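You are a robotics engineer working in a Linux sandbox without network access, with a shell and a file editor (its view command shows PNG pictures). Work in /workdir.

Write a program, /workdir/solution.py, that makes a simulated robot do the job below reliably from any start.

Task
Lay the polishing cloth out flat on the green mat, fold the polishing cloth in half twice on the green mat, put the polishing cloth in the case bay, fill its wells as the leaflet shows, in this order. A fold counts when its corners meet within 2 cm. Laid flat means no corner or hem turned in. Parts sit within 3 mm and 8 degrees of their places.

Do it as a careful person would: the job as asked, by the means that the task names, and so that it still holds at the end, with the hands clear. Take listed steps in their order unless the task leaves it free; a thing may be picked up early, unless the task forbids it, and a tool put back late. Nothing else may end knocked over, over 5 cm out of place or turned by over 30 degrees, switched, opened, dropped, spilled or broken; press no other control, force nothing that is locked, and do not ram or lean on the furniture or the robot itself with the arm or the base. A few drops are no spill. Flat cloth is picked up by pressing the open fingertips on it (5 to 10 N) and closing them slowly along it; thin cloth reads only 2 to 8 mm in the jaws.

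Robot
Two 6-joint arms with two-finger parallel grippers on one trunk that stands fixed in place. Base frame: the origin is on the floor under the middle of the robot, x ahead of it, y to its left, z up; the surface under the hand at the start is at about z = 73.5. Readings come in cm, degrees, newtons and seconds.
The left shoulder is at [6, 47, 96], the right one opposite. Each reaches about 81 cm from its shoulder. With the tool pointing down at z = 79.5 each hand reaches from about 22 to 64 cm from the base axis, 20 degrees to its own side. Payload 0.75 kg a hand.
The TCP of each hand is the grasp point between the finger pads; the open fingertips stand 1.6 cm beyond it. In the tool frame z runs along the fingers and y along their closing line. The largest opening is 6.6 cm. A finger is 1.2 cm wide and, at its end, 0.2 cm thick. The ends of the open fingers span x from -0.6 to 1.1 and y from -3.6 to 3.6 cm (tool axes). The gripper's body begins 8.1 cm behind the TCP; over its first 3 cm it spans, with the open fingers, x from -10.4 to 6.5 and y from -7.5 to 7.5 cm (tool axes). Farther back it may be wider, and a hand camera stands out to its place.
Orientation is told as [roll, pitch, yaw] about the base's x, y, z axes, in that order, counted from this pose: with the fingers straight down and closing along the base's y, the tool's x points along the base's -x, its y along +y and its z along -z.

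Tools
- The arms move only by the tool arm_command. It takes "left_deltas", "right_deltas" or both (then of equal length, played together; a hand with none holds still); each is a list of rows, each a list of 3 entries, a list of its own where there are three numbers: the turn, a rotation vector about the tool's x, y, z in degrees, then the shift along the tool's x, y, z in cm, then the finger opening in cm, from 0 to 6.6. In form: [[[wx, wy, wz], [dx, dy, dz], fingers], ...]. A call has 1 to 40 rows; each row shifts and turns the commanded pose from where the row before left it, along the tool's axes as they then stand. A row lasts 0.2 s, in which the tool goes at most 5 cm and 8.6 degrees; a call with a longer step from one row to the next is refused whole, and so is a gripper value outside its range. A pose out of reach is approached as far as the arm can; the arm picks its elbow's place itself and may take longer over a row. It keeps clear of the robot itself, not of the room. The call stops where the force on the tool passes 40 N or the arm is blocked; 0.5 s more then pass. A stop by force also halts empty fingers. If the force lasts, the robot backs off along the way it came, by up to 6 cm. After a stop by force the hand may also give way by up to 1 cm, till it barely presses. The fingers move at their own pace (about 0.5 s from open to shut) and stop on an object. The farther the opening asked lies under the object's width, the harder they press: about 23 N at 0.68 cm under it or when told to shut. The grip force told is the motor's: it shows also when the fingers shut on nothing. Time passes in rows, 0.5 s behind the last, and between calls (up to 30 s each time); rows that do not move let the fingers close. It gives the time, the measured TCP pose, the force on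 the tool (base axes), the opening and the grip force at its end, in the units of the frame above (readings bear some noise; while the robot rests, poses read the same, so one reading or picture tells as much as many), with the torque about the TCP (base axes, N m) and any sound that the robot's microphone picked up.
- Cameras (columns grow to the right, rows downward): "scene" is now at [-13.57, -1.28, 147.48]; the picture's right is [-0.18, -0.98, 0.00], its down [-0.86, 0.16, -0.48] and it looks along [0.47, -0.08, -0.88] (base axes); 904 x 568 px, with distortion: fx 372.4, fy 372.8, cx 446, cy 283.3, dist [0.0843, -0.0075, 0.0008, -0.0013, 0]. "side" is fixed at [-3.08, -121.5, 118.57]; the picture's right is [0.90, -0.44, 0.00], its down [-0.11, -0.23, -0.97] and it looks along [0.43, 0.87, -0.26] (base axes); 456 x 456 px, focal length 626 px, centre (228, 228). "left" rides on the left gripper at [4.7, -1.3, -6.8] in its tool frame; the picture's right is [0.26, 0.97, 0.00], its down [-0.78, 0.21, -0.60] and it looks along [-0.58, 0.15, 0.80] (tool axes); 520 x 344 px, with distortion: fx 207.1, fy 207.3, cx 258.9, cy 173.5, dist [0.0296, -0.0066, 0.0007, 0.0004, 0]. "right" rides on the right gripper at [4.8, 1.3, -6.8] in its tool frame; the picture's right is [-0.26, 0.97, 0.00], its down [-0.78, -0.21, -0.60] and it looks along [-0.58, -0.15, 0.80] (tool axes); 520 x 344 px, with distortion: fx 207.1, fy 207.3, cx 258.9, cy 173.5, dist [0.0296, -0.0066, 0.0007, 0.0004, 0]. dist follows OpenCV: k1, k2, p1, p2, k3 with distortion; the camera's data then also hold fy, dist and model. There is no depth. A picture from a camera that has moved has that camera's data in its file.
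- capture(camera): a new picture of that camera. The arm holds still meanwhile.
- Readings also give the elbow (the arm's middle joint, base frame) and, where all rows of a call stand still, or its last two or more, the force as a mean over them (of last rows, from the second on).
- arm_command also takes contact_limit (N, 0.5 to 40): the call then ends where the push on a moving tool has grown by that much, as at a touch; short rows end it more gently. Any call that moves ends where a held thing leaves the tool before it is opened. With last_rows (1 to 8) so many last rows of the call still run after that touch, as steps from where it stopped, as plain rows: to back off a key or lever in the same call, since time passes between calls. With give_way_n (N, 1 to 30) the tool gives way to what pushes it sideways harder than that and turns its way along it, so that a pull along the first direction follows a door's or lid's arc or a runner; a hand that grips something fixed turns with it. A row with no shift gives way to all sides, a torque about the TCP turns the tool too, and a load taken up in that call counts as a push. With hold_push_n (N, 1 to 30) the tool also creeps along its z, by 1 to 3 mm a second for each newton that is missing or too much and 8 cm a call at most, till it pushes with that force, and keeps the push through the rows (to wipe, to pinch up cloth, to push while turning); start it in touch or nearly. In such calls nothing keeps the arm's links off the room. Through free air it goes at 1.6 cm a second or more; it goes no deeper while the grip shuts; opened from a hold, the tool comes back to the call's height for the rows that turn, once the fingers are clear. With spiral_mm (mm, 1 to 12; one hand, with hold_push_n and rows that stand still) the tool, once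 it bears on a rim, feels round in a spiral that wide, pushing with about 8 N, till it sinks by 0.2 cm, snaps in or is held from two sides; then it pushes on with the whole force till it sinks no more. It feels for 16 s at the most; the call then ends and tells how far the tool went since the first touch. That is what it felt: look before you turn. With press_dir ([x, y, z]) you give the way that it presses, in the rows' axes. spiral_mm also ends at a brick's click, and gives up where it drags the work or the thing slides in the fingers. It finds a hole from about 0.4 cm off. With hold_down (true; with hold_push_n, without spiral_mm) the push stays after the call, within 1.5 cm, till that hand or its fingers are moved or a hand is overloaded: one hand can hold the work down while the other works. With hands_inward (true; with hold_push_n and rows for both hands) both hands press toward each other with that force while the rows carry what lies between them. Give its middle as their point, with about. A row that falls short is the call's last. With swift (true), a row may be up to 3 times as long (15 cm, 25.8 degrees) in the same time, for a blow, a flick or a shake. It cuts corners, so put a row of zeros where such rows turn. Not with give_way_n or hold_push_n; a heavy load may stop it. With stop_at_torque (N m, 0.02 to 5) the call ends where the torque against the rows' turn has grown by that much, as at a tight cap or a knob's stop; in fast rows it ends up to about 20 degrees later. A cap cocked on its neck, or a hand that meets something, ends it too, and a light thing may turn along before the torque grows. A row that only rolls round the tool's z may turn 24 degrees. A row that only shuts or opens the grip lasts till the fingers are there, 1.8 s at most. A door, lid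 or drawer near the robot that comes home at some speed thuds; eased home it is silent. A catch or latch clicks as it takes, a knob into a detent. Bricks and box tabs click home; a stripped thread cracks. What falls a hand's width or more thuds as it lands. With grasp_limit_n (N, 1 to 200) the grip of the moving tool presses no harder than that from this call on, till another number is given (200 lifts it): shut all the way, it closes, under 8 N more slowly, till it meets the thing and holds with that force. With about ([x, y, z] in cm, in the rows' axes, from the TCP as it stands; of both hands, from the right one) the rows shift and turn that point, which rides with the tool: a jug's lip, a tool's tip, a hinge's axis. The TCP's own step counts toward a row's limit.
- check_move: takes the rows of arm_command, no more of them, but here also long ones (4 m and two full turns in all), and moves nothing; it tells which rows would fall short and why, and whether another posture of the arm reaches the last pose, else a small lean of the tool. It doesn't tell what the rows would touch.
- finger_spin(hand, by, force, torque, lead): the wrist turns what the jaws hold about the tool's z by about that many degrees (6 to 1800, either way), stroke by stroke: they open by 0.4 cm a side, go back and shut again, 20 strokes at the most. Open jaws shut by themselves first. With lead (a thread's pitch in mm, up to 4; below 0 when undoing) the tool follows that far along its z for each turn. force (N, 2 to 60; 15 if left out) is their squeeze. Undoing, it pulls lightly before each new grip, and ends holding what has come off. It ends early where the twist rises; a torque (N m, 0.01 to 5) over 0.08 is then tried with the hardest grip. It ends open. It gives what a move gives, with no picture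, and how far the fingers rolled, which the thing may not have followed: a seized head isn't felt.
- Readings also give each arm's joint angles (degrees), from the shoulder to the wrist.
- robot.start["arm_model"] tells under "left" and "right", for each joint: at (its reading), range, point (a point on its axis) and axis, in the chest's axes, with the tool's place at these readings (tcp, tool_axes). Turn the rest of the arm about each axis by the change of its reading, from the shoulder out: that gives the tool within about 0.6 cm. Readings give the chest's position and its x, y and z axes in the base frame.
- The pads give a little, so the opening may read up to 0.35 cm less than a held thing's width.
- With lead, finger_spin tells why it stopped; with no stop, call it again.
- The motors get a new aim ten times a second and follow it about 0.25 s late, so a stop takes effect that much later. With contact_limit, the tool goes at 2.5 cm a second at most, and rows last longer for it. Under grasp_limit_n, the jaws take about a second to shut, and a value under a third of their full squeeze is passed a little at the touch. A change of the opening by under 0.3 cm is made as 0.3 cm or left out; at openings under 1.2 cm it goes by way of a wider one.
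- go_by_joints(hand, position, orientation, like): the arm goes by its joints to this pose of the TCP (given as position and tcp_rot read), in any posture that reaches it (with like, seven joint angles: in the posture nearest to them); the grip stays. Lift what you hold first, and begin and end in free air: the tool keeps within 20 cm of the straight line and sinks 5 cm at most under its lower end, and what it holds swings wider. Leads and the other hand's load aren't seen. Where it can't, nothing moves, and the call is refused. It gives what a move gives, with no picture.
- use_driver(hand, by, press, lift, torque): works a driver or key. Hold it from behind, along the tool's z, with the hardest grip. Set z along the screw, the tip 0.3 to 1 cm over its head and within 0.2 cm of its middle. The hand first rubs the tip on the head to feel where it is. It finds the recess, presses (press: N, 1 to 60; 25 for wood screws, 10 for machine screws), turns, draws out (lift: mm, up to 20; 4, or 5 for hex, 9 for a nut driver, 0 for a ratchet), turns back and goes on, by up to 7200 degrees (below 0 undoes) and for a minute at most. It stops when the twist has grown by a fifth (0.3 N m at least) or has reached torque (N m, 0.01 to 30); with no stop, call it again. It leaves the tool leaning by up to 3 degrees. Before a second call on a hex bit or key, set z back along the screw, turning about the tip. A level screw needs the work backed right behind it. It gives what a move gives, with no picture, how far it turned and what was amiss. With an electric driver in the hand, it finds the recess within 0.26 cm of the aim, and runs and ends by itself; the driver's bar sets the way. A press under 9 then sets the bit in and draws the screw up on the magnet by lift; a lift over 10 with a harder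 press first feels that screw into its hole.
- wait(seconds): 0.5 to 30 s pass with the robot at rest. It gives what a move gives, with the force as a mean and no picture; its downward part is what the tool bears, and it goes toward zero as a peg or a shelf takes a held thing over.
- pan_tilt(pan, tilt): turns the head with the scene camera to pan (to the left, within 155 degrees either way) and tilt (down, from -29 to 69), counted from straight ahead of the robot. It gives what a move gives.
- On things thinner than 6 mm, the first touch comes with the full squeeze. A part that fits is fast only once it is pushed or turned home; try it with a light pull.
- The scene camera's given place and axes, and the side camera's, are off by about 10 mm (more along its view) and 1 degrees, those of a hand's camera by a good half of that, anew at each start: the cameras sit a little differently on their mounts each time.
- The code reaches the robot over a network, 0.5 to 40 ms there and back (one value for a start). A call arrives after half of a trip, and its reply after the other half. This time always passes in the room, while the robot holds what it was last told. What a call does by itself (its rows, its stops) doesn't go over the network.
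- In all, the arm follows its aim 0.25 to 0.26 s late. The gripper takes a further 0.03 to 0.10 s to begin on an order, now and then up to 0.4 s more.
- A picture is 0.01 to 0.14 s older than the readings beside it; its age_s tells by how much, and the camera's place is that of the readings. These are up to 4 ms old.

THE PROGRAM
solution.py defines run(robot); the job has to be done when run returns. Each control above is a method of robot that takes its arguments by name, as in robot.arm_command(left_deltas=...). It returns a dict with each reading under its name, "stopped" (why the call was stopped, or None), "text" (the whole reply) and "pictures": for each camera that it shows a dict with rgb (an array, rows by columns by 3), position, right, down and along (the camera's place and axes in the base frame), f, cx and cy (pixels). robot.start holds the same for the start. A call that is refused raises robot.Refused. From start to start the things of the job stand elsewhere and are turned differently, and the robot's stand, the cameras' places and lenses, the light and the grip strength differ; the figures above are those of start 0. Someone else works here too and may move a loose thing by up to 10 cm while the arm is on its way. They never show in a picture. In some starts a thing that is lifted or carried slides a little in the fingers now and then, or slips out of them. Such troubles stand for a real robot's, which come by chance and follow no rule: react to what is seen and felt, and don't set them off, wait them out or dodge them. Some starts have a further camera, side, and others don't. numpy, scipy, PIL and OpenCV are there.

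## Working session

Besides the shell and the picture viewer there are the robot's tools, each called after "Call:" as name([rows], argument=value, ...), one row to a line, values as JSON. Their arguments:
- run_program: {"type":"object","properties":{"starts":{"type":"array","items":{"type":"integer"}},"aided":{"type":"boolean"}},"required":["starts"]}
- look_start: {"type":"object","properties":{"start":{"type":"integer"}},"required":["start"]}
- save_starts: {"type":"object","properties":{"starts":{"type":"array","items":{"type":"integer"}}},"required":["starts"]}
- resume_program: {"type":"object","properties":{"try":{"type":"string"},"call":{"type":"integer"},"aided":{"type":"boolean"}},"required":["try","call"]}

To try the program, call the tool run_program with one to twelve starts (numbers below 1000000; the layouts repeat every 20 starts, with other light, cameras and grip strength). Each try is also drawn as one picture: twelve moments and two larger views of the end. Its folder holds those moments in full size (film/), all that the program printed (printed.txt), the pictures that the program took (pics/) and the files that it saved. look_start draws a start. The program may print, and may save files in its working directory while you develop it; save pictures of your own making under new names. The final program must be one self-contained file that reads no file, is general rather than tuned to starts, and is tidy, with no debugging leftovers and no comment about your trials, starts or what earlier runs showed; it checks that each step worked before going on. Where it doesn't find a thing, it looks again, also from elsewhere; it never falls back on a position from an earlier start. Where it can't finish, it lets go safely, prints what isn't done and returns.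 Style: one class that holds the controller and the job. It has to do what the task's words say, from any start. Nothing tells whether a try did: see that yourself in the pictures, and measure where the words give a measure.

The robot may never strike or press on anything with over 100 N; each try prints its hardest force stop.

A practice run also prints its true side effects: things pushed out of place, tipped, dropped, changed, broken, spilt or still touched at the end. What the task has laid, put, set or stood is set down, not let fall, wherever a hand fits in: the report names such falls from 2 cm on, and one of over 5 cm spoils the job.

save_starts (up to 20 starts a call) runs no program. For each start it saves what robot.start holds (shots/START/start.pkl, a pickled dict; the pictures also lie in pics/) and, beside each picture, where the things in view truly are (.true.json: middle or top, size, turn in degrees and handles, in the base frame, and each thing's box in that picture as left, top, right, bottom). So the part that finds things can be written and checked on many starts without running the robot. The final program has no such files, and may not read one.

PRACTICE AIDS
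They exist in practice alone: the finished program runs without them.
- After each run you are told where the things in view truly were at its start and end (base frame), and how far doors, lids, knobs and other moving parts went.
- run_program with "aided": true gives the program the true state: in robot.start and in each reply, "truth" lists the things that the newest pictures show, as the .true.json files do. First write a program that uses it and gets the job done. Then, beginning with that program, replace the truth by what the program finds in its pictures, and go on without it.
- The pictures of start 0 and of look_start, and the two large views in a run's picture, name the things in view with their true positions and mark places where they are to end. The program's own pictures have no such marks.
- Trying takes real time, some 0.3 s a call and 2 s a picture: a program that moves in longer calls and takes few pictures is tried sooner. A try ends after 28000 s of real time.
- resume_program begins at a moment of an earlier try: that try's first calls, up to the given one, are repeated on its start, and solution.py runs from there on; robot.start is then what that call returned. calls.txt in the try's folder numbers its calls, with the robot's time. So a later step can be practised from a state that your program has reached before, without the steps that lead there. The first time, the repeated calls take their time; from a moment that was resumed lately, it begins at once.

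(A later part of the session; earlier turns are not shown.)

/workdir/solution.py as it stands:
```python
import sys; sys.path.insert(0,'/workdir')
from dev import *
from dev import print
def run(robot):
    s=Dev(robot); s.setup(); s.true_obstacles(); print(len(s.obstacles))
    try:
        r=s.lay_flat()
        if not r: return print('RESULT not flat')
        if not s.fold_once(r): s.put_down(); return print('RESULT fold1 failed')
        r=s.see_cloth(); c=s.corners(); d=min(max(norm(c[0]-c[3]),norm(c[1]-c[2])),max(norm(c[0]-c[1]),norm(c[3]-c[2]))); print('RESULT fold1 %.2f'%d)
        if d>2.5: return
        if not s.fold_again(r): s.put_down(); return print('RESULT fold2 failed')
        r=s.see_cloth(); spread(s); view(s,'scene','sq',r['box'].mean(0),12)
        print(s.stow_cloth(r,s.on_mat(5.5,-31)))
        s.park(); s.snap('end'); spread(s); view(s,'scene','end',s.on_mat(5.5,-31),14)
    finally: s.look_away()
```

```bash
cd /workdir; ls; wc -l src/*.py dev.py solution.py; cat src/00_head.py src/10_arms.py
```

```text
__pycache__
base.py
cm.py
dev.py
exp.py
fing.py
hm.py
ident.py
kin.py
lg.py
mont.py
pics
plan1.py
runs
shots
solution.py
src
start0
tm.py
tmp
v.sh
vis.py
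vv.sh
  108 src/00_head.py
  216 src/10_arms.py
  230 src/20_cams.py
  115 src/30_cloth_sight.py
  105 src/40_cloth_hand.py
  119 src/45_flat.py
  235 src/50_fold.py
  106 dev.py
   16 solution.py
 1250 total
"""Lay out and fold a polishing cloth, put it in its case and fill the case's wells.

Lengths are in cm and angles in degrees, in the robot's base frame. A pose is
(point, axes) of the middle between the fingertips, where it truly is.
"""
import re

import cv2
import numpy as np
from scipy.optimize import least_squares
from scipy.spatial.transform import Rotation

HANDS = ("left", "right")
SIDE = {"left": 1, "right": -1}
UP = np.array([0.0, 0.0, 1.0])
TOOL_DOWN = np.diag([-1.0, 1.0, -1.0])
TIP = np.array([0.4, 0.0, 1.6])     # the fingertips, from the TCP in tool axes
UPPER_ARM, FOREARM, HAND = 30.6, 30.0, 20.0
OPEN = 6.6
BODY = np.array([                   # boxes round the gripper, in tool axes from the fingertips
    [[-3.4, -7.5, -10.1], [2.6, 7.5, -6.6]],
    [[-10.8, -2.5, -14.6], [2.6, 2.5, -9.7]],
    [[2.6, -3.5, -11.0], [6.3, 3.5, -7.9]],
    [[-4.5, -4.5, -23.0], [4.5, 4.5, -10.0]]])

TABLE_Z = 73.5
MAT_Z = 73.7
TRAVEL_Z = 88.0                     # fingertips at this height clear all that stands on the table
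MAT = 37.0                          # side of the green mat
CLOTH = 30.0                        # side of the cloth


def vec(*values):
    return np.array(values, float)


def norm(v):
    return np.linalg.norm(v, axis=-1)


def unit(v):
    return v / np.maximum(norm(v), 1e-9)[..., None]


def turn(rotvec):
    return Rotation.from_rotvec(rotvec, degrees=True).as_matrix()


def rotvec(matrix):
    return Rotation.from_matrix(matrix).as_rotvec(degrees=True)


def heading(v):
    return np.degrees(np.arctan2(v[1], v[0]))


def toward(angle):
    return vec(np.cos(np.radians(angle)), np.sin(np.radians(angle)), 0)


def wrap(angle, period=360.0):
    return (angle + period / 2) % period - period / 2


def at_height(point, z):
    return vec(point[0], point[1], z)


def yaw_of(axes):
    """The yaw of a tool once it is stood upright the shortest way."""
    upright = turn(unit(np.cross(axes[:, 2], -UP)) * lean_of(axes)) @ axes
    return heading(-upright[:, 0])


def lean_of(axes):
    return np.degrees(np.arccos(np.clip(-axes[2, 2], -1, 1)))


def tool_axes(yaw, lean=0.0):
    """Fingers down, leaning forward along yaw, closing level and across it."""
    return turn(UP * yaw) @ turn(vec(0, -lean, 0)) @ TOOL_DOWN


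class Job:
    """The controller and the job."""

    def __init__(self, robot):
        self.robot = robot
        self.reading = robot.start
        self.shoulder = {h: np.add(robot.start["arm_model"][h]["point"][1], robot.start["chest position"])
                         for h in HANDS}
        self.command = {h: self.read_tcp(h) for h in HANDS}
        self.opening = {h: OPEN for h in HANDS}
        self.arm_errors = {h: [] for h in HANDS}
        self.told_mount, self.mount = {}, {}
        for h in HANDS:
            camera = self.camera_of(robot.start["pictures"][h])
            point, axes = self.command[h]
            self.told_mount[h] = (axes.T @ (camera["at"] - point) - TIP, axes.T @ camera["axes"])
            self.mount[h] = self.told_mount[h]
        self.gains = {name: np.ones(3) for name in HANDS + ("scene",)}
        self.head_error = np.zeros(6)
        self.mat, self.mat_axes = None, np.eye(3)
        self.grip_turn = {h: 0 for h in HANDS}
        self.let_go_at = []
        self.obstacles = {}
        self.done = []

    # ------------------------------------------------------------------ arms

    def read_tcp(self, hand):
        angles = self.reading[hand + "_tcp_rot"]
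        axes = Rotation.from_euler("xyz", angles, degrees=True).as_matrix() @ TOOL_DOWN
        return np.array(self.reading[hand + "_position"], float), axes

    def arm_plane(self, hand, point, axes):
        """The turn into the arm's upright plane, and a key for how near two postures are."""
        wrist = point - HAND * axes[:, 2]
        return turn(UP * heading(wrist - self.shoulder[hand])), np.r_[point, wrist]

    def arm_error(self, hand, point, axes):
        """Shift and turn from a read pose to the true one, smoothed over all sightings."""
        if not self.arm_errors[hand]:
            return np.zeros(3), np.eye(3)
        plane, key = self.arm_plane(hand, point, axes)
        keys, errors = (np.array(column) for column in zip(*self.arm_errors[hand][-40:]))

        def likeness(a):
            return 4 + np.exp(-(norm(a - keys) / 45) ** 2)

        error = likeness(key) @ np.linalg.solve(likeness(keys[:, None]) + 0.15 * np.eye(len(keys)), errors)
        return plane @ error[:3], turn(plane @ error[3:])

    def note_arm_error(self, hand, read, true):
        plane, key = self.arm_plane(hand, *read)
        error = np.r_[plane.T @ (true[0] - read[0]), plane.T @ rotvec(true[1] @ read[1].T)]
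        self.arm_errors[hand].append((key, error))

    def true_pose(self, hand, point, axes):
        shift, rotation = self.arm_error(hand, point, axes)
        return point + shift, rotation @ axes

    def tcp_for(self, hand, point, axes):
        shift, rotation = self.arm_error(hand, point, axes)
        axes = rotation.T @ axes
        return point - shift - axes @ TIP, axes

    def pose(self, hand):
        """Where the fingertips are."""
        point, axes = self.read_tcp(hand)
        return self.true_pose(hand, point + axes @ TIP, axes)

    def aim(self, hand):
        """Where the fingertips are told to be."""
        point, axes = self.command[hand]
        return self.true_pose(hand, point + axes @ TIP, axes)

    def reaches(self, hand, point, axes, margin=2.4):
        tcp, axes = self.tcp_for(hand, point, axes)
        wrist = tcp - HAND * axes[:, 2] - self.shoulder[hand]
        span, out = norm(wrist), norm(wrist[:2])
        if not 16 < span < UPPER_ARM + FOREARM - margin:
            return False
        rise = np.arctan2(out, wrist[2]) - np.arccos((UPPER_ARM ** 2 + span ** 2 - FOREARM ** 2)
                                                     / (2 * UPPER_ARM * span))
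        elbow = UPPER_ARM * (toward(heading(wrist)) * np.sin(rise) + UP * np.cos(rise))
        forearm = unit(wrist - elbow)
        bent_down = np.cross(forearm, axes[:, 2]) @ toward(heading(wrist) + 90)
        return np.degrees(rise) < 81.3 - margin and bent_down > 0.3 and forearm @ axes[:, 2] > -0.5

    def clearance(self, point, axes, opening=OPEN, ignore=()):
        """How far the gripper stays from all that stands on the table."""
        balls = [np.r_[foot + UP * z, radius] for name, (foot, radius, height) in self.obstacles.items()
                 if name not in ignore for z in np.linspace(0.5, height - radius / 2, 8)]
        if not balls:
            return np.inf
        balls = np.array(balls)
        fingers = np.array([[[-half, opening / 2, top], [half, opening / 2 + thick, top + 1.65]]
                            for half, thick, top in ((1.1, 0.9, -1.65), (1.6, 1.6, -3.3), (2.1, 2.3, -4.95), (2.6, 3, -6.6))])
        boxes = np.concatenate([BODY, fingers])
        local = (balls[:, :3] - point) @ axes
        local[:, 1] = np.abs(local[:, 1])
        outside = np.maximum(np.maximum(boxes[:, :1] - local, local - boxes[:, 1:]), 0)
        return (norm(outside) - balls[:, 3]).min()

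    def bearing(self, hand, point):
        return heading(point - self.shoulder[hand])

    def leaning(self, hand, point, yaw=None, wish=0):
        """Tool axes with this yaw that lean away from the shoulder as near to the wish as the reach allows."""
        out = self.bearing(hand, point)
        for lean in np.r_[np.arange(wish, 85, 2), np.arange(wish - 2, -1, -2)]:
            axes = turn(toward(out - 90) * lean) @ tool_axes(out if yaw is None else yaw)
            if self.reaches(hand, point, axes):
                return axes
        return None

    def route(self, ways, step=4.0):
        """Rows of TCP poses through the waypoints; each is {hand: (point, axes, opening)}."""
        now = {h: self.command[h] + (self.opening[h],) for way in ways for h in way}
        rows = {h: [] for h in now}
        for way in ways:
            goal = dict(now)
            for h, (point, axes, opening) in way.items():
                pose = now[h][:2] if point is None else self.tcp_for(h, point, axes)
                goal[h] = pose + (now[h][2] if opening is None else opening,)
            turns = {h: rotvec(now[h][1].T @ goal[h][1]) for h in now}
            count = max(max(norm(goal[h][0] - now[h][0]) / step, norm(turns[h]) / 8.3) for h in now)
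            count = max(1, int(np.ceil(count)))
            for h in now:
                rows[h] += [(now[h][0] + (goal[h][0] - now[h][0]) * f, now[h][1] @ turn(turns[h] * f), goal[h][2])
                            for f in np.arange(1, count + 1) / count]
            now = goal
        return rows

    def play(self, rows, **options):
        """Send the rows; False if the robot stopped on the way."""
        for first in range(0, len(next(iter(rows.values()))), 40):
            passed, deltas = {}, {}
            for h in rows:
                passed[h] = [self.command[h] + (self.opening[h],)] + rows[h][first:first + 40]
                deltas[h + "_deltas"] = [[rotvec(a[1].T @ b[1]).tolist(), (a[1].T @ (b[0] - a[0])).tolist(),
                                          float(b[2])] for a, b in zip(passed[h], passed[h][1:])]
            lags = {h: self.command[h][0] - self.read_tcp(h)[0] for h in rows}
            self.reading = self.robot.arm_command(**deltas, **options)
            short = [line for line in self.reading["text"].splitlines() if "short by" in line]
            stop = self.reading["stopped"] or "".join(short)
            for h in rows:
                point, axes, self.opening[h] = passed[h][-1]
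                self.command[h] = (point, axes)
                if stop:
                    self.resume_after_stop(h, passed[h], stop, lags[h])
            if stop:
                return False
        return True

    def resume_after_stop(self, hand, passed, stop, lag):
        """After a stop the command lies on the rows' line, as far as the tool got."""
        found = re.search(r"row (\d+)", stop)
        row = min(int(found.group(1)), len(passed) - 1) if found else len(passed) - 1
        self.opening[hand] = passed[row][2]
        point, axes = self.read_tcp(hand)
        if "now the measured one" in stop and (hand in stop or "hand)" not in stop):
            self.command[hand] = (point, axes)
            return
        best = np.inf
        for a, b in zip(passed[:row], passed[1:row + 1]):
            for f in np.linspace(0, 1, 11):
                pose = (a[0] + (b[0] - a[0]) * f, a[1] @ turn(rotvec(a[1].T @ b[1]) * f))
                miss = norm(pose[0] - point) + 0.05 * norm(rotvec(pose[1].T @ axes))
                if miss < best:
                    best, self.command[hand] = miss, pose
        if best > 2.5 or hand + " hand out of reach" in stop:
            self.command[hand] = (point + lag, axes)

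    def move(self, hand, point, axes=None, opening=None, step=4.0, rest=0, **options):
        axes = self.aim(hand)[1] if axes is None else axes
        ways = [{hand: (point, axes, opening)}] + [{hand: (None, None, None)}] * rest
        return self.play(self.route(ways, step), **options)

    def steer(self, goals, **options):
        """One step to {hand: (point, axes)} that also makes up for how far the hand trails."""
        way = {}
        for h, (point, axes) in goals.items():
            (at, turned), (aim, aimed) = self.pose(h), self.aim(h)
            lag, twist = aim - at, rotvec(aimed @ turned.T)
            way[h] = (point + lag / max(1, norm(lag) / 2.5), turn(twist / max(1, norm(twist) / 7)) @ axes, None)
        return self.play(self.route([way], 1.5), **options)

    def station(self, hand, point=None, axes=None):
        """A pose, by default the present aim, as (point, yaw, least lean) with the yaw as the wrist counts it."""
        if point is None:
            point, axes = self.aim(hand)
        out = self.bearing(hand, point)
        return point, out + wrap(yaw_of(axes) - out), lean_of(axes)

    def ways_along(self, stations, step=4.6):
        """Waypoints through a list of {hand: station} that lean as the reach needs; None if out of reach."""
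        ways = []
        for start, end in zip(stations, stations[1:]):
            count = int(max(max(norm(end[h][0] - start[h][0]) / step, abs(end[h][1] - start[h][1]) / 24) for h in end)) + 1
            for f in np.arange(1, count + 1) / count:
                ways.append({})
                for h in end:
                    point, yaw, least = (u + (v - u) * f for u, v in zip(start[h], end[h]))
                    ways[-1][h] = (point, self.leaning(h, point, yaw, least), None)
                    if ways[-1][h][1] is None:
                        return None
        return ways

    def room_along(self, stations):
        """The least clearance on the way through these stations; far below zero if they are out of reach."""
        ways = self.ways_along(stations[:1] + stations)
        return -99 if ways is None else min(self.clearance(*way[h][:2], 3) for way in ways for h in way)

    def carry(self, stations, step=2.5, **options):
        """Take the hands together from where they are through a list of {hand: station}."""
        ways = self.ways_along([{h: self.station(h) for h in stations[0]}] + stations, step)
        return ways is not None and self.play(self.route(ways, 4.95), **options)

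    def approach(self, poses, opening):
        """Go over everything on the table to {hand: (point, axes)}."""
        start = {h: self.station(h) for h in poses}
        end = {h: self.station(h, *poses[h]) for h in poses}
        stations = [start]
        if any(norm((end[h][0] - start[h][0])[:2]) > 6 or abs(end[h][1] - start[h][1]) > 30 for h in poses):
            stations += [{h: (at_height(p, max(p[2], TRAVEL_Z)), yaw, lean) for h, (p, yaw, lean) in place.items()}
                         for place in (start, end)]
        ways = (self.ways_along(stations) or []) + [{h: poses[h] + (None,) for h in poses}]
        ways = [{h: way[h][:2] + (opening,) for h in way} for way in ways]
        return self.play(self.route(ways + [{h: (None, None, None) for h in poses}], 4.8))

    def grip(self, openings, **options):
        """Work the fingers through {hand: openings} with the arms still."""
        count = max(len(o) for o in openings.values())
        return self.play({h: [self.command[h] + (o[min(i, len(o) - 1)],) for i in range(count)]
                          for h, o in openings.items()}, **options)

    def parking(self, hand):
        return self.shoulder[hand] + vec(18, 0, 8), tool_axes(-10 * SIDE[hand])

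    def park(self, *hands):
        """Raise the hands, then draw them back beside the shoulders."""
        self.approach({h: self.parking(h) for h in hands or HANDS}, OPEN)
```

```bash
cd /workdir; cat src/20_cams.py src/30_cloth_sight.py
```

```text
    # --------------------------------------------------------------- cameras

    @staticmethod
    def camera_of(picture):
        u, _, v = np.linalg.svd(np.array([picture["right"], picture["down"], picture["along"]], float).T)
        lens = np.array([[picture["f"], 0, picture["cx"]], [0, picture.get("fy", picture["f"]), picture["cy"]],
                         [0, 0, 1.0]])
        return {"at": np.array(picture["position"], float), "axes": u @ v, "lens": lens,
                "dist": np.array(picture.get("dist", np.zeros(5)), float),
                "rgb": np.asarray(picture["rgb"], np.float32)}

    @staticmethod
    def moved(camera, change):
        return dict(camera, at=camera["at"] + change[:3], axes=turn(change[3:6]) @ camera["axes"])

    @staticmethod
    def project(camera, points):
        local = (points - camera["at"]) @ camera["axes"]
        depth = np.maximum(local[..., 2], 1e-3)
        x, y = local[..., 0] / depth, local[..., 1] / depth
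        k1, k2, p1, p2 = camera["dist"][:4]
        r2 = np.minimum(x * x + y * y, 4)
        scale = 1 + k1 * r2 + k2 * r2 * r2
        plane = np.stack([x * scale + 2 * p1 * x * y + p2 * (r2 + 2 * x * x),
                          y * scale + 2 * p2 * x * y + p1 * (r2 + 2 * y * y)], -1)
        return plane * np.diag(camera["lens"])[:2] + camera["lens"][:2, 2]

    @staticmethod
    def on_plane(camera, pixels, z):
        flat = cv2.undistortPoints(np.array(pixels, float).reshape(-1, 1, 2), camera["lens"], camera["dist"])
        rays = np.c_[flat[:, 0], np.ones(len(flat))] @ camera["axes"].T
        return camera["at"] + rays * ((z - camera["at"][2]) / rays[:, 2])[:, None]

    @staticmethod
    def sample(image, pixels):
        pixels = np.clip(pixels, -9, 9999).astype(np.float32)
        return cv2.remap(image, pixels[..., 0], pixels[..., 1], cv2.INTER_LINEAR, borderValue=0)

    @staticmethod
    def chroma(rgb):
        """Log ratios of red and of blue to green."""
        log = np.log(rgb + 4)
        return log[..., 0] - log[..., 1], log[..., 2] - log[..., 1]

    def look(self, name):
        """A new picture with the best known pose of its camera."""
        camera = self.camera_of(self.robot.capture(camera=name)["pictures"][name])
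        camera["rgb"] *= self.gains[name].astype(np.float32)
        camera["name"] = name
        if name == "scene":
            return self.moved(camera, self.head_error)
        offset, axes = self.told_mount[name]
        tool = camera["axes"] @ axes.T
        camera["read"] = (camera["at"] - tool @ offset, tool)
        return self.mounted(camera, self.true_pose(name, *camera["read"]))

    def mounted(self, camera, pose):
        offset, axes = self.mount[camera["name"]]
        return dict(camera, at=pose[0] + pose[1] @ offset, axes=pose[1] @ axes)

    def pose_behind(self, camera):
        """The pose of the hand that carries this camera."""
        offset, axes = self.mount[camera["name"]]
        tool = camera["axes"] @ axes.T
        return camera["at"] - tool @ offset, tool

    def edge_hits(self, camera, points, outward, width, strength):
        """Search across model edges, width pixels to each side.

        strength(inside, outside) rates the colours on both sides of a place.
        Gives the best pixels, the edges' normals in the picture and the ratings.
        """
        pixels = self.project(camera, points)
        normals = unit(self.project(camera, points + outward * 1e-2) - pixels)
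        steps = np.arange(-width - 2, width + 2.01, 0.25)
        lines = pixels[:, None] + normals[:, None] * steps[None, :, None]
        colours = self.sample(cv2.GaussianBlur(camera["rgb"], (0, 0), 0.7), lines)
        rating = strength(colours[:, :-16], colours[:, 16:]) * (colours.sum(-1).min(1) > 0)[:, None]
        peak = rating * np.abs(colours[:, 11:-5] - colours[:, 5:-11]).sum(-1)
        rows, best = np.arange(len(points)), peak.argmax(1)
        return lines[rows, best + 8], normals, rating[rows, best]

    def fit_camera(self, camera, edges, widths, spread):
        """Correct a camera's pose on known edges: a list of (points, along, outward, strength).

        Gives the change, and for each point whether it was seen in its place.
        """
        points, along = (np.concatenate([edge[i] for edge in edges]) for i in (0, 1))
        change, seen = np.zeros(6), np.zeros(len(points), bool)
        for width in widths:
            guess = self.moved(camera, change)
            found = [self.edge_hits(guess, p, out, width, strength) for p, _, out, strength in edges]
            hits, _, rating = (np.concatenate(column) for column in zip(*found))
            good = rating > 0
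            if good.sum() < 12:
                return change, np.zeros(len(points), bool)
            tangent = unit(self.project(guess, points + along * 1e-2) - self.project(guess, points))
            across = tangent[:, ::-1] * vec(1, -1)

            def misses(x):
                return ((self.project(self.moved(camera, x), points) - hits) * across).sum(1)

            for scale in (width / 3, width / 8):
                change = least_squares(lambda x: np.r_[misses(x)[good] / max(scale, 0.5), x / spread / 2], change,
                                       loss="cauchy", max_nfev=12).x
            seen = good & (np.abs(misses(change)) < 1.2)
        return change, seen

    # ----------------------------------------------------------- calibration

    @staticmethod
    def finger_edges(opening):
        """Points on the fingertips' outline as the hand's camera sees it, with tangents and normals."""
        points, along, outward = [], [], []
        for side in (1, -1):
            front, back = vec(0.486, opening / 2, 0), vec(-0.486, opening / 2 - 0.01, -0.02)
            rim = front + vec(0, 0.19, 0)
            for a, b, out in ((front, back, vec(0, -1, 0)), (rim, rim + vec(0.62, 1.27, -3), vec(1, 0, 0.2)),
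                              (back, back + vec(-1.09, 0.31, -3), vec(-0.3, -1, 0))):
                mirror = vec(1, side, 1)
                points += [(a + (b - a) * f) * mirror for f in np.linspace(0.15, 0.85, 8)]
                along += [(b - a) * mirror] * 8
                outward += [out * mirror] * 8
        return np.array(points), np.array(along), np.array(outward)

    def calibrate_mount(self, camera):
        """Find where a hand's camera sits from its view of the open fingers."""
        hand = camera["name"]
        view = dict(camera, at=self.told_mount[hand][0], axes=self.told_mount[hand][1])
        points, along, outward = self.finger_edges(self.reading[hand + "_opening"])
        normals = unit(self.project(view, points + outward * 1e-2) - self.project(view, points))
        light = cv2.GaussianBlur(np.log(view["rgb"][..., 1] + 25), (0, 0), 2)
        axis = np.arange(-2.2, 2.21, 0.17)
        shifts = np.stack(np.meshgrid(axis, axis, axis), -1).reshape(-1, 3)
        pixels = self.project(view, points[None] - shifts[:, None])
        contrast = self.sample(light, pixels + 3 * normals) - self.sample(light, pixels - 3 * normals)
        view["at"] = view["at"] + shifts[np.clip(contrast, 0, 0.6).mean(1).argmax()]

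        def brighter(inside, outside):
            return 1.0 * (outside[..., 1] > 1.25 * inside[..., 1] + 4)

        change, seen = self.fit_camera(view, [(points, along, outward, brighter)], (6, 3, 2),
                                       vec(1, 1, 1, 0.2, 0.2, 0.2))
        if seen.mean() < 0.7:
            return False
        view = self.moved(view, change)
        self.mount[hand] = (view["at"], view["axes"])
        return True

    def on_mat(self, x, y, z=MAT_Z):
        return at_height(self.mat + self.mat_axes @ vec(x, y, 0), z)

    def mat_edges(self):
        def green_to_wood(inside, outside):
            red, blue = self.chroma(outside)
            return 1.0 * ((self.chroma(inside)[0] < -0.22) & (inside[..., 1] > 35) & (red > -0.14) & (red < 0.26)
                          & (blue < -0.06) & (outside[..., 0] > 1.35 * inside[..., 0]))

        edges = []
        for angle in (0, 90, 180, 270):
            out, along = self.mat_axes @ toward(angle), self.mat_axes @ toward(angle + 90)
            points = self.mat + out * MAT / 2 + along * np.linspace(-17.5, 17.5, 30)[:, None]
            edges.append((points, np.tile(along, (30, 1)), np.tile(out, (30, 1)), green_to_wood))
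        return edges

    def fit_to_mat(self, camera, widths, spread):
        """The change that puts the camera right by the mat's edges, or None if too few show."""
        change, seen = self.fit_camera(camera, self.mat_edges(), widths, spread)
        sides = np.sort(seen.reshape(4, -1).sum(1))
        return change if sides[1] >= 7 and sides.sum() >= 45 else None

    def balance_colours(self, camera):
        """Set a camera's gains so that the mat has its known colour."""
        grid = np.array([[self.on_mat(x, y) for x in range(-16, 17, 2)] for y in range(-16, 17, 2)])
        colours = self.sample(camera["rgb"], self.project(camera, grid)).reshape(-1, 3)
        colours = colours[(self.chroma(colours)[0] < -0.25) & (colours[:, 1] > 55)]
        if len(colours) > 30:
            gains = vec(71, 114, 94) / np.median(colours, 0)
            self.gains[camera["name"]] = self.gains[camera["name"]] * gains / gains[1]

    def find_mat(self, camera):
        red, _ = self.chroma(cv2.GaussianBlur(camera["rgb"], (0, 0), 1.2))
        green = (red < -0.27) & (camera["rgb"][..., 1] > camera["rgb"][..., 2]) & (camera["rgb"][..., 1] > 45)
        green = cv2.morphologyEx(green.astype(np.uint8), cv2.MORPH_OPEN, np.ones((3, 3), np.uint8))
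        outlines = cv2.findContours(green, cv2.RETR_EXTERNAL, cv2.CHAIN_APPROX_NONE)[0]
        for outline in sorted(outlines, key=cv2.contourArea, reverse=True)[:3]:
            points = self.on_plane(camera, outline[:, 0], MAT_Z)[:, :2].astype(np.float32)
            centre, size, angle = cv2.minAreaRect(points)
            if max(abs(s - MAT) for s in size) < 4:
                self.mat, self.mat_axes = at_height(centre, MAT_Z), turn(UP * wrap(angle, 90))
                return True
        return False

    def calibrate_head(self):
        """Find the mat and set the scene camera right by it."""
        for pan, tilt in ((0, 48), (15, 44), (-15, 52)):
            self.reading = self.robot.pan_tilt(pan=pan, tilt=tilt)
            camera = self.look("scene")
            if self.find_mat(camera):
                change = self.fit_to_mat(camera, (6, 3, 2), vec(1, 1, 1, 0.7, 0.7, 1.5))
                if change is not None:
                    self.head_error = change
                    self.balance_colours(self.moved(camera, change))
                    return True
        return False

    def calibrate_arm(self, hand):
        """Look at the mat from two places to learn the camera's mount and the arm's error."""
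        side = SIDE[hand]
        mounted = False
        for x, y, z, yaw in ((-12, 9, 25, -30), (3, 15, 25, -90), (-13, 12, 20, -60), (-8, 14, 30, -45)):
            point = self.on_mat(x, y * side, TABLE_Z + z)
            axes = self.leaning(hand, point, yaw * side)
            if axes is None:
                continue
            self.move(hand, point, axes, OPEN, 4.8, rest=2)
            camera = self.look(hand)
            mounted = mounted or self.calibrate_mount(camera)
            camera = self.mounted(camera, self.true_pose(hand, *camera["read"]))
            change = self.fit_to_mat(camera, (26, 12, 5, 2), vec(1, 1, 0.7, 3, 3, 3)) if mounted else None
            if change is not None:
                camera = self.moved(camera, change)
                self.note_arm_error(hand, camera["read"], self.pose_behind(camera))
                if len(self.arm_errors[hand]) == 1:
                    self.balance_colours(camera)
                else:
                    break
        self.park(hand)
        return bool(self.arm_errors[hand])


    # ------------------------------------------------------ seeing the cloth

    def behind_fingers(self, camera):
        """The pixels of a hand's picture that its fingers cover."""
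        point, axes = self.pose_behind(camera)
        gap = self.reading[camera["name"] + "_opening"] / 2
        shape = np.array([[x, gap + y, z] for xs, ys, z in (((-0.6, 0.6), (-0.1, 0.3), 0.1), ((-2.4, 1.7), (0, 2.4), -5))
                          for x in xs for y in ys])
        covered = np.zeros(camera["rgb"].shape[:2], np.uint8)
        for side in (1, -1):
            pixels = self.project(camera, point + (shape * vec(1, side, 1)) @ axes.T)
            cv2.fillConvexPoly(covered, cv2.convexHull(np.clip(pixels, -999, 1999).astype(np.int32)), 1)
        return covered

    def cloth_outline(self, camera, centre=None, z=MAT_Z + 0.1):
        """The cloth's outline from above, anticlockwise in steps of 0.2, and which of it is in plain view.

        With a centre, only the part near it. None if no cloth shows.
        """
        if centre is None:
            cell, (x, y) = 0.125, np.meshgrid(np.arange(-30, 32, 0.125), np.arange(-24, 52, 0.125))
        else:
            middle = (centre - self.mat) @ self.mat_axes
            cell, (x, y) = 0.06, np.meshgrid(*(middle[i] + np.arange(-11, 11, 0.06) for i in (0, 1)))
        ground = np.stack([x, y, np.full_like(x, z - MAT_Z)], -1) @ self.mat_axes.T + self.mat
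        pixels = self.project(camera, ground)
        rgb = cv2.GaussianBlur(self.sample(camera["rgb"], pixels), (0, 0), 1)
        plain = 1 - (self.behind_fingers(camera) if camera["name"] in HANDS else 0 * camera["rgb"][..., 0])
        plain = (self.sample(plain.astype(np.float32), pixels) > 0.99).astype(np.uint8)
        red, blue = self.chroma(rgb)
        over_mat = np.maximum(abs(x), abs(y)) < MAT / 2 - 0.6
        mask = np.where(over_mat, (red > 0.06) & (rgb[..., 0] > 35), (red > 0.29) & (red - blue > 0.62)) & plain
        mask = cv2.morphologyEx(mask, cv2.MORPH_CLOSE, np.ones((5, 5), np.uint8))
        outlines = cv2.findContours(mask, cv2.RETR_EXTERNAL, cv2.CHAIN_APPROX_NONE)[0]
        outline = max(outlines, key=cv2.contourArea, default=None)
        if outline is None or cv2.contourArea(outline) * cell ** 2 < (60 if centre is None else 6):
            return None
        if cv2.contourArea(outline, oriented=True) < 0:
            outline = outline[::-1]
        cells = outline[:, 0, 1], outline[:, 0, 0]
        plain = cv2.erode(plain, np.ones((7, 7), np.uint8), borderValue=0)[cells]
        points = sum(np.roll(ground[cells], shift, 0) for shift in (-2, -1, 0, 1, 2)) / 5
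        length = np.r_[0, np.cumsum(norm(np.roll(points, -1, 0) - points))]
        stations = np.arange(0, length[-1], 0.2)
        points = np.stack([np.interp(stations, length[:-1], points[:, i]) for i in range(3)], -1)
        return points, np.interp(stations, length[:-1], plain) > 0.9

    @staticmethod
    def corners_of(outline):
        """The outline's corners: tip, inward heading, angle, blunt (tip to outline) and both straight runs."""
        points, plain = outline
        ahead, behind = (unit(np.roll(points, shift, 0) - points) for shift in (-12, 12))
        sharp = np.where(np.cross(ahead, behind)[:, 2] > 0, (ahead * behind).sum(1), -1)
        peaks = sharp >= np.max([np.roll(sharp, shift) for shift in range(-10, 11)], 0)
        corners = []
        for i in np.flatnonzero(peaks & (sharp > -0.75) & plain):
            lines = []
            for way in (1, -1):
                run = (i + way * np.arange(4, 160)) % len(points)
                near = points[run[:15]][plain[run[:15]]]
                if len(near) < 7:
                    break
                along = np.linalg.svd(near - near.mean(0))[2][0]
                along = along * np.sign(along @ (near[-1] - near[0]))
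                off = np.abs(np.cross(along, points[run] - near.mean(0))[:, 2])
                bent = np.flatnonzero(off > 0.25 + 0.016 * np.arange(len(run)))
                lines.append((near.mean(0), along, 0.2 * (4 + (bent[0] if len(bent) else len(run)))))
            if len(lines) < 2 or abs(np.cross(lines[0][1], lines[1][1])[2]) < 0.3:
                continue
            (a, u, run_ahead), (b, v, run_behind) = lines
            tip = a + u * np.cross(b - a, v)[2] / np.cross(u, v)[2]
            blunt = norm(points - tip).min()
            corners.append({"tip": tip if blunt < 0.8 else points[i], "yaw": heading(u + v), "blunt": blunt,
                            "angle": np.degrees(np.arccos(u @ v)), "runs": (run_ahead, run_behind)})
        return corners

    @staticmethod
    def corner_doubt(corner):
        """How unlike a true corner of the cloth this is; under 1 it is a good one."""
        return (abs(corner["angle"] - 88) / 25 + max(0, corner["blunt"] - 0.3) / 0.4
                + max(0, 6 - min(corner["runs"])) / 4 + max(0, 12 - max(corner["runs"])) / 20)

    def see_cloth(self):
        """The cloth's outline, corners (the best first), area and enclosing box; None if it does not show."""
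        self.park()
        outline = self.cloth_outline(self.look("scene"))
        if outline is None:
            return None
        flat = outline[0][:, :2].astype(np.float32)
        box = cv2.minAreaRect(flat)
        return {"outline": outline[0], "corners": sorted(self.corners_of(outline), key=self.corner_doubt),
                "area": cv2.contourArea(flat), "sides": sorted(box[1]),
                "box": np.array([at_height(p, MAT_Z) for p in cv2.boxPoints(box)])}

    def box_corner(self, sight, way):
        """The cloth's corner that lies farthest along the heading way; its doubt is high if it is amiss."""
        ideal = max(sight["box"], key=lambda p: p @ toward(way))
        corner = min(sight["corners"], key=lambda c: norm(c["tip"] - ideal), default=None)
        if corner is None or norm(corner["tip"] - ideal) > 4:
            return {"tip": ideal, "yaw": way + 180, "blunt": 4, "angle": 90, "runs": (0, 0)}
        return corner

    def overhang(self, sight):
        return np.abs((sight["outline"] - self.mat) @ self.mat_axes)[:, :2].max() - MAT / 2

    def corner_from_hand(self, hand, corner):
        """The same corner as the hand's camera shows it, or None."""
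        outline = self.cloth_outline(self.look(hand), corner["tip"])

        def unlike(other):
            return norm(other["tip"] - corner["tip"]) / 3 + abs(wrap(other["yaw"] - corner["yaw"])) / 60

        best = min(self.corners_of(outline) if outline else [], key=unlike, default=None)
        return best if best and unlike(best) < 1.3 else None
```

```bash
cd /workdir; cat src/40_cloth_hand.py src/45_flat.py
```

```text
    # ----------------------------------------------------- handling the cloth

    def surface(self, point):
        return MAT_Z if np.abs((point - self.mat) @ self.mat_axes)[:2].max() < MAT / 2 else TABLE_Z

    def corner_spot(self, hand, corner, inset, skew=0):
        """Where and how to pinch a corner with level fingertips, best across its middle line; or None."""
        point = corner["tip"] + toward(corner["yaw"]) * inset
        point = at_height(point, self.surface(point))
        out = self.bearing(hand, point)
        options = []
        for change in range(-180, 180, 10):
            yaw = corner["yaw"] + skew + change
            if abs(wrap(yaw - out)) > 130:
                continue
            way = np.sign(np.cos(np.radians(yaw - out)))
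            for lean in range(0, 39 if way > 0 else 31, 2):
                if self.reaches(hand, point - UP * 1.2, tool_axes(yaw, lean * way)):
                    if self.clearance(point, tool_axes(yaw, lean * way)) > 0.8:
                        options.append((lean / 2 + abs(wrap(change, 180)) + abs(wrap(yaw - out)) / 20, yaw, lean * way))
                    break
        return (point, tool_axes(*min(options)[1:])) if options else None

    def touch_down(self, spots):
        """Bring the fingertips down on {hand: (point, axes)} and press them on."""
        for height in (3.2, 2.4, 1.8, 1.3, 0.9, 0.6):
            self.steer({h: (point + UP * height, axes) for h, (point, axes) in spots.items()})
        free = {h: self.reading[h + "_ft_force"][2] for h in spots}
        sink = {h: self.pose(h)[0][2] - point[2] + 0.35 for h, (point, _) in spots.items()}
        for _ in range(4):
            self.play(self.route([{h: (self.aim(h)[0] - UP * sink[h], self.aim(h)[1], None) for h in spots}], 0.6))
            sink = {h: 0.3 * (self.reading[h + "_ft_force"][2] - free[h] < 6) for h in spots}
            if not any(sink.values()):
                break

    def holds_cloth(self, hand):
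        return self.opening[hand] == 0 and self.reading[hand + "_opening"] > 0.06

    def pinch(self, spots):
        """Press the open fingers on {hand: (point, axes)}, shut them and lift a little; True if all hold."""
        self.touch_down(spots)
        self.grip({h: [0, 0] for h in spots})
        self.play(self.route([{h: (point + UP * 2.6, axes, 0) for h, (point, axes) in spots.items()}], 0.8))
        self.grip({h: [0] for h in spots})
        self.trace("pinch", spots)
        return all(self.holds_cloth(h) for h in spots)

    def take_corners(self, corners, inset=1.1):
        """Pinch {hand: corner} and lift them a little; False if one cannot be had."""
        corners = dict(corners)
        for more, skew in ((0, 0), (0.3, 0), (0.5, 40), (0.8, -40)):
            spots = {h: self.corner_spot(h, corners[h], inset + more, skew) for h in corners if not self.holds_cloth(h)}
            if None in spots.values():
                return False
            self.approach({h: (point + UP * 4.5, axes) for h, (point, axes) in spots.items()}, OPEN)
            for h in spots:
                corners[h] = self.corner_from_hand(h, corners[h])
                spots[h] = corners[h] and self.corner_spot(h, corners[h], inset + more, skew)
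                if spots[h] is None:
                    return False
                self.grip_turn[h] = yaw_of(spots[h][1]) - corners[h]["yaw"]
            self.approach({h: (point + UP * 4, axes) for h, (point, axes) in spots.items()}, 4.6 + 2 * more)
            self.pinch(spots)
            if all(self.holds_cloth(h) for h in corners):
                return True
        return False

    def held_station(self, hand, point, inward, least=0):
        """The station at which the held corner's middle line points inward, as far as the wrist turns."""
        yaw, out = self.station(hand)[1], self.bearing(hand, point)
        return point, np.clip(yaw + wrap(inward + self.grip_turn[hand] - yaw), out - 140, out + 140), least

    def let_go(self, *hands, opening=5.5):
        """Open the fingers and lift them off the cloth."""
        self.let_go_at = [self.pose(h)[0] for h in hands if self.holds_cloth(h)]
        self.grip({h: np.minimum([2, 4, 5.5, 5.5], opening) for h in hands})
        self.play(self.route([{h: (self.aim(h)[0] + UP * 6, self.aim(h)[1], None) for h in hands}], 1.7))

    def put_down(self):
        """Lower whatever the hands still hold of the cloth toward the mat's middle, and let go."""
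        holding = [h for h in HANDS if self.holds_cloth(h)]
        if len(holding) == 1 and self.pose(holding[0])[0][2] > MAT_Z + 6:
            hand = holding[0]
            self.park(*(h for h in HANDS if h != hand))
            _, yaw, _ = self.station(hand)
            self.carry([{hand: (vec(self.mat[0] - 8, self.mat[1] / 2, MAT_Z + 1), yaw, 0)}])
        elif holding:
            self.carry([{h: (at_height(point, MAT_Z + 1), yaw, lean)
                         for h, (point, yaw, lean) in zip(holding, map(self.station, holding))}], 1.5)
        if holding:
            self.let_go(*holding)

    def hand_gap(self):
        return norm(self.pose("left")[0] - self.pose("right")[0])

    def draw_taut(self, stations_at, span, most):
        """Part the hands till the cloth between them holds them back; gives the span that it allows."""
        for span in np.arange(span, most, 0.7):
            if not self.carry([stations_at(span)], 1) or span - self.hand_gap() > 1.9:
                break
        return self.hand_gap() - 0.3

    def trace(self, tag, hands):
        pass

    # ----------------------------------------------------- laying it out flat

    def is_flat(self, sight, doubt=1.3):
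        corners = [self.box_corner(sight, way) for way in (45, 135, 225, 315)]
        return (sight["area"] > 826 and self.overhang(sight) < 0.4 and abs(wrap(corners[0]["yaw"] + 135)) < 25
                and max(map(self.corner_doubt, corners)) < doubt)

    def own_doubt(self, corner):
        """Like corner_doubt, but a corner that a hand has just let go of is trusted, however it is bent."""
        known = any(norm((corner["tip"] - point)[:2]) < 3.2 for point in self.let_go_at)
        return min(self.corner_doubt(corner), 1.0 if known else np.inf)

    def hem_to_take(self, sight):
        """Two corners that look like the ends of one hem, and the side on which the cloth lies; or None."""
        corners = [c for c in sight["corners"] if self.own_doubt(c) < 2.6]
        within = {h: [c for c in corners if self.corner_spot(h, c, 1.1)] for h in HANDS}
        options = []
        for left in within["left"]:
            for right in within["right"]:
                hem = left["tip"] - right["tip"]
                if not 22 < norm(hem) < 31.5 or abs(wrap(heading(hem) - 90)) > 75:
                    continue
                line = right["tip"] + hem * np.linspace(0.1, 0.9, 9)[:, None]
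                astray = norm(line[:, None] - sight["outline"]).min(1).max()
                way = -np.sign(np.cross(hem, sight["outline"].mean(0) - right["tip"])[2])
                cost = self.own_doubt(left) + self.own_doubt(right) + astray / 2 + max(0, 27 - norm(hem)) / 3
                options.append((cost - 0.7 * way, {"left": left, "right": right}, way))
        best = min(options, key=lambda option: option[0], default=None)
        return best[1:] if best and best[0] < 5 else None

    def draw_out(self, sight, inset=1.1, corner=None):
        """Draw the cloth across the mat by one corner, which straightens the hems that meet there."""
        goal = vec(np.clip(self.mat[0] - 13, 34, 39), np.clip(self.mat[1] - 12, -5, 4), MAT_Z)

        def cost(option):
            hand, c = option
            return (self.corner_doubt(c) + abs(wrap(heading(c["tip"] - goal) - c["yaw"])) / 100
                    + (c["tip"][0] - goal[0]) / 30 + (hand == "right"))

        options = [(h, c) for c in ([corner] if corner else sight["corners"]) for h in HANDS
                   if self.corner_spot(h, c, inset)]
        if not options:
            return
        hand, corner = min(options, key=cost)
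        self.trace("draw out %s" % (corner["tip"] - self.mat), [])
        if not self.take_corners({hand: corner}, inset):
            return
        start, yaw, _ = self.station(hand)
        if norm(start - goal) < 20 or inset > 2 or hand == "right":
            top = vec(goal[0] + 8, goal[1] + (24 if hand == "left" else 10), MAT_Z + 34)
            self.carry([{hand: (start + UP * 6, yaw, 0)}, {hand: (top, yaw, 30)}])
            start = top
        back = heading(start - goal)
        self.carry([{hand: self.held_station(hand, at_height(goal + toward(back) * gap, z), back)}
                    for gap, z in ((6, MAT_Z + 3), (2.5, MAT_Z + 0.8), (0, MAT_Z + 0.3))])
        self.trace("dragged", [hand])

    def hem_stations(self, x, y, height, span, way, least=0):
        """Both hands on a hem that lies across at x, with the cloth toward way (1 ahead, -1 behind)."""
        return {h: self.held_station(h, vec(x, y + SIDE[h] * span / 2, MAT_Z + height), -SIDE[h] * (90 - 45 * way),
                                     least) for h in HANDS}

    def laying_line(self):
        """The y at which to lay the cloth: within reach of both hands, its corners clear of the parts."""
        def cost(y):
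            corner = {"tip": vec(self.mat[0] - 15.5, y - 15.5, MAT_Z), "yaw": 45}
            spot = self.corner_spot("right", corner, 1.1)
            return abs(y - 3) + (50 if spot is None else abs(wrap(yaw_of(spot[1]) - 45, 180)) / 5)

        return min(self.mat[1] + np.arange(-2, 2.6, 0.5), key=cost)

    def lay_out(self, corners, way):
        """Hang the cloth from two corners, swing its lower hem out and draw the rest flat behind it."""
        y, height = self.laying_line(), CLOTH + 2.5
        if not self.take_corners(corners):
            return
        start, end, run = (self.mat[0] + 15, self.mat[0] - 15.5, 12) if way > 0 else (self.mat[0] - 20, self.mat[0] + 11, 9)
        while self.ways_along([self.hem_stations(start, y, height, CLOTH - 2, way)] * 2) is None:
            start -= 0.5 * way
        x = start - way * run
        lifted = {h: (point + UP * 4, yaw, lean) for h, (point, yaw, lean) in zip(HANDS, map(self.station, HANDS))}
        gap = np.clip(self.hand_gap(), 20, 24)
        if not (self.carry([lifted, self.hem_stations(x, y, CLOTH - 7, gap, way, 25)], 3.5)
                and self.carry([self.hem_stations(x, y, CLOTH + 3, 25, way, 25)], 1.4)):
            return
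        span = self.draw_taut(lambda span: self.hem_stations(x, y, CLOTH + 3, span, way, 25), 25.7, 34) - 0.2
        self.trace("hang %.1f" % span, HANDS)
        if not all(self.holds_cloth(h) for h in HANDS):
            return
        span = min(span, CLOTH - 1)
        while self.ways_along([self.hem_stations(end, y, 0.3, span, way)] * 2) is None:
            end += 0.5 * way
        farthest = self.ways_along([self.hem_stations(start, y, height, CLOTH - 2, way)] * 2)[0]
        lean = max(25, *(lean_of(axes) for _, axes, _ in farthest.values()))
        self.carry([self.hem_stations(x, y, height, span, way, lean)], 1)
        self.carry([self.hem_stations(start + (end - start) * part, y, z, span, way, lean * (1 - part))
                    for part, z in ((0, height), (0.8, 6), (0.93, 1.5), (1, 0.3))], 4.6)
        self.trace("laid", HANDS)
        if all(self.holds_cloth(h) and self.pose(h)[0][2] < MAT_Z + 3 for h in HANDS):
            self.let_go(*HANDS)

    def lay_flat(self):
        """Lay the cloth out till it is seen to lie flat on the mat; gives that sight, or None."""
        laid = 0
        for attempt in range(12):
            sight = self.see_cloth()
            if sight is None:
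                return None
            if self.is_flat(sight, 1.3 if attempt < 6 else 2.2):
                return sight
            hem = self.hem_to_take(sight) if laid < 4 or sight["area"] > 760 else None
            laid = laid + 1 if hem else 0
            if hem:
                self.lay_out(*hem)
            else:
                self.draw_out(sight)
            self.put_down()
        return None
```

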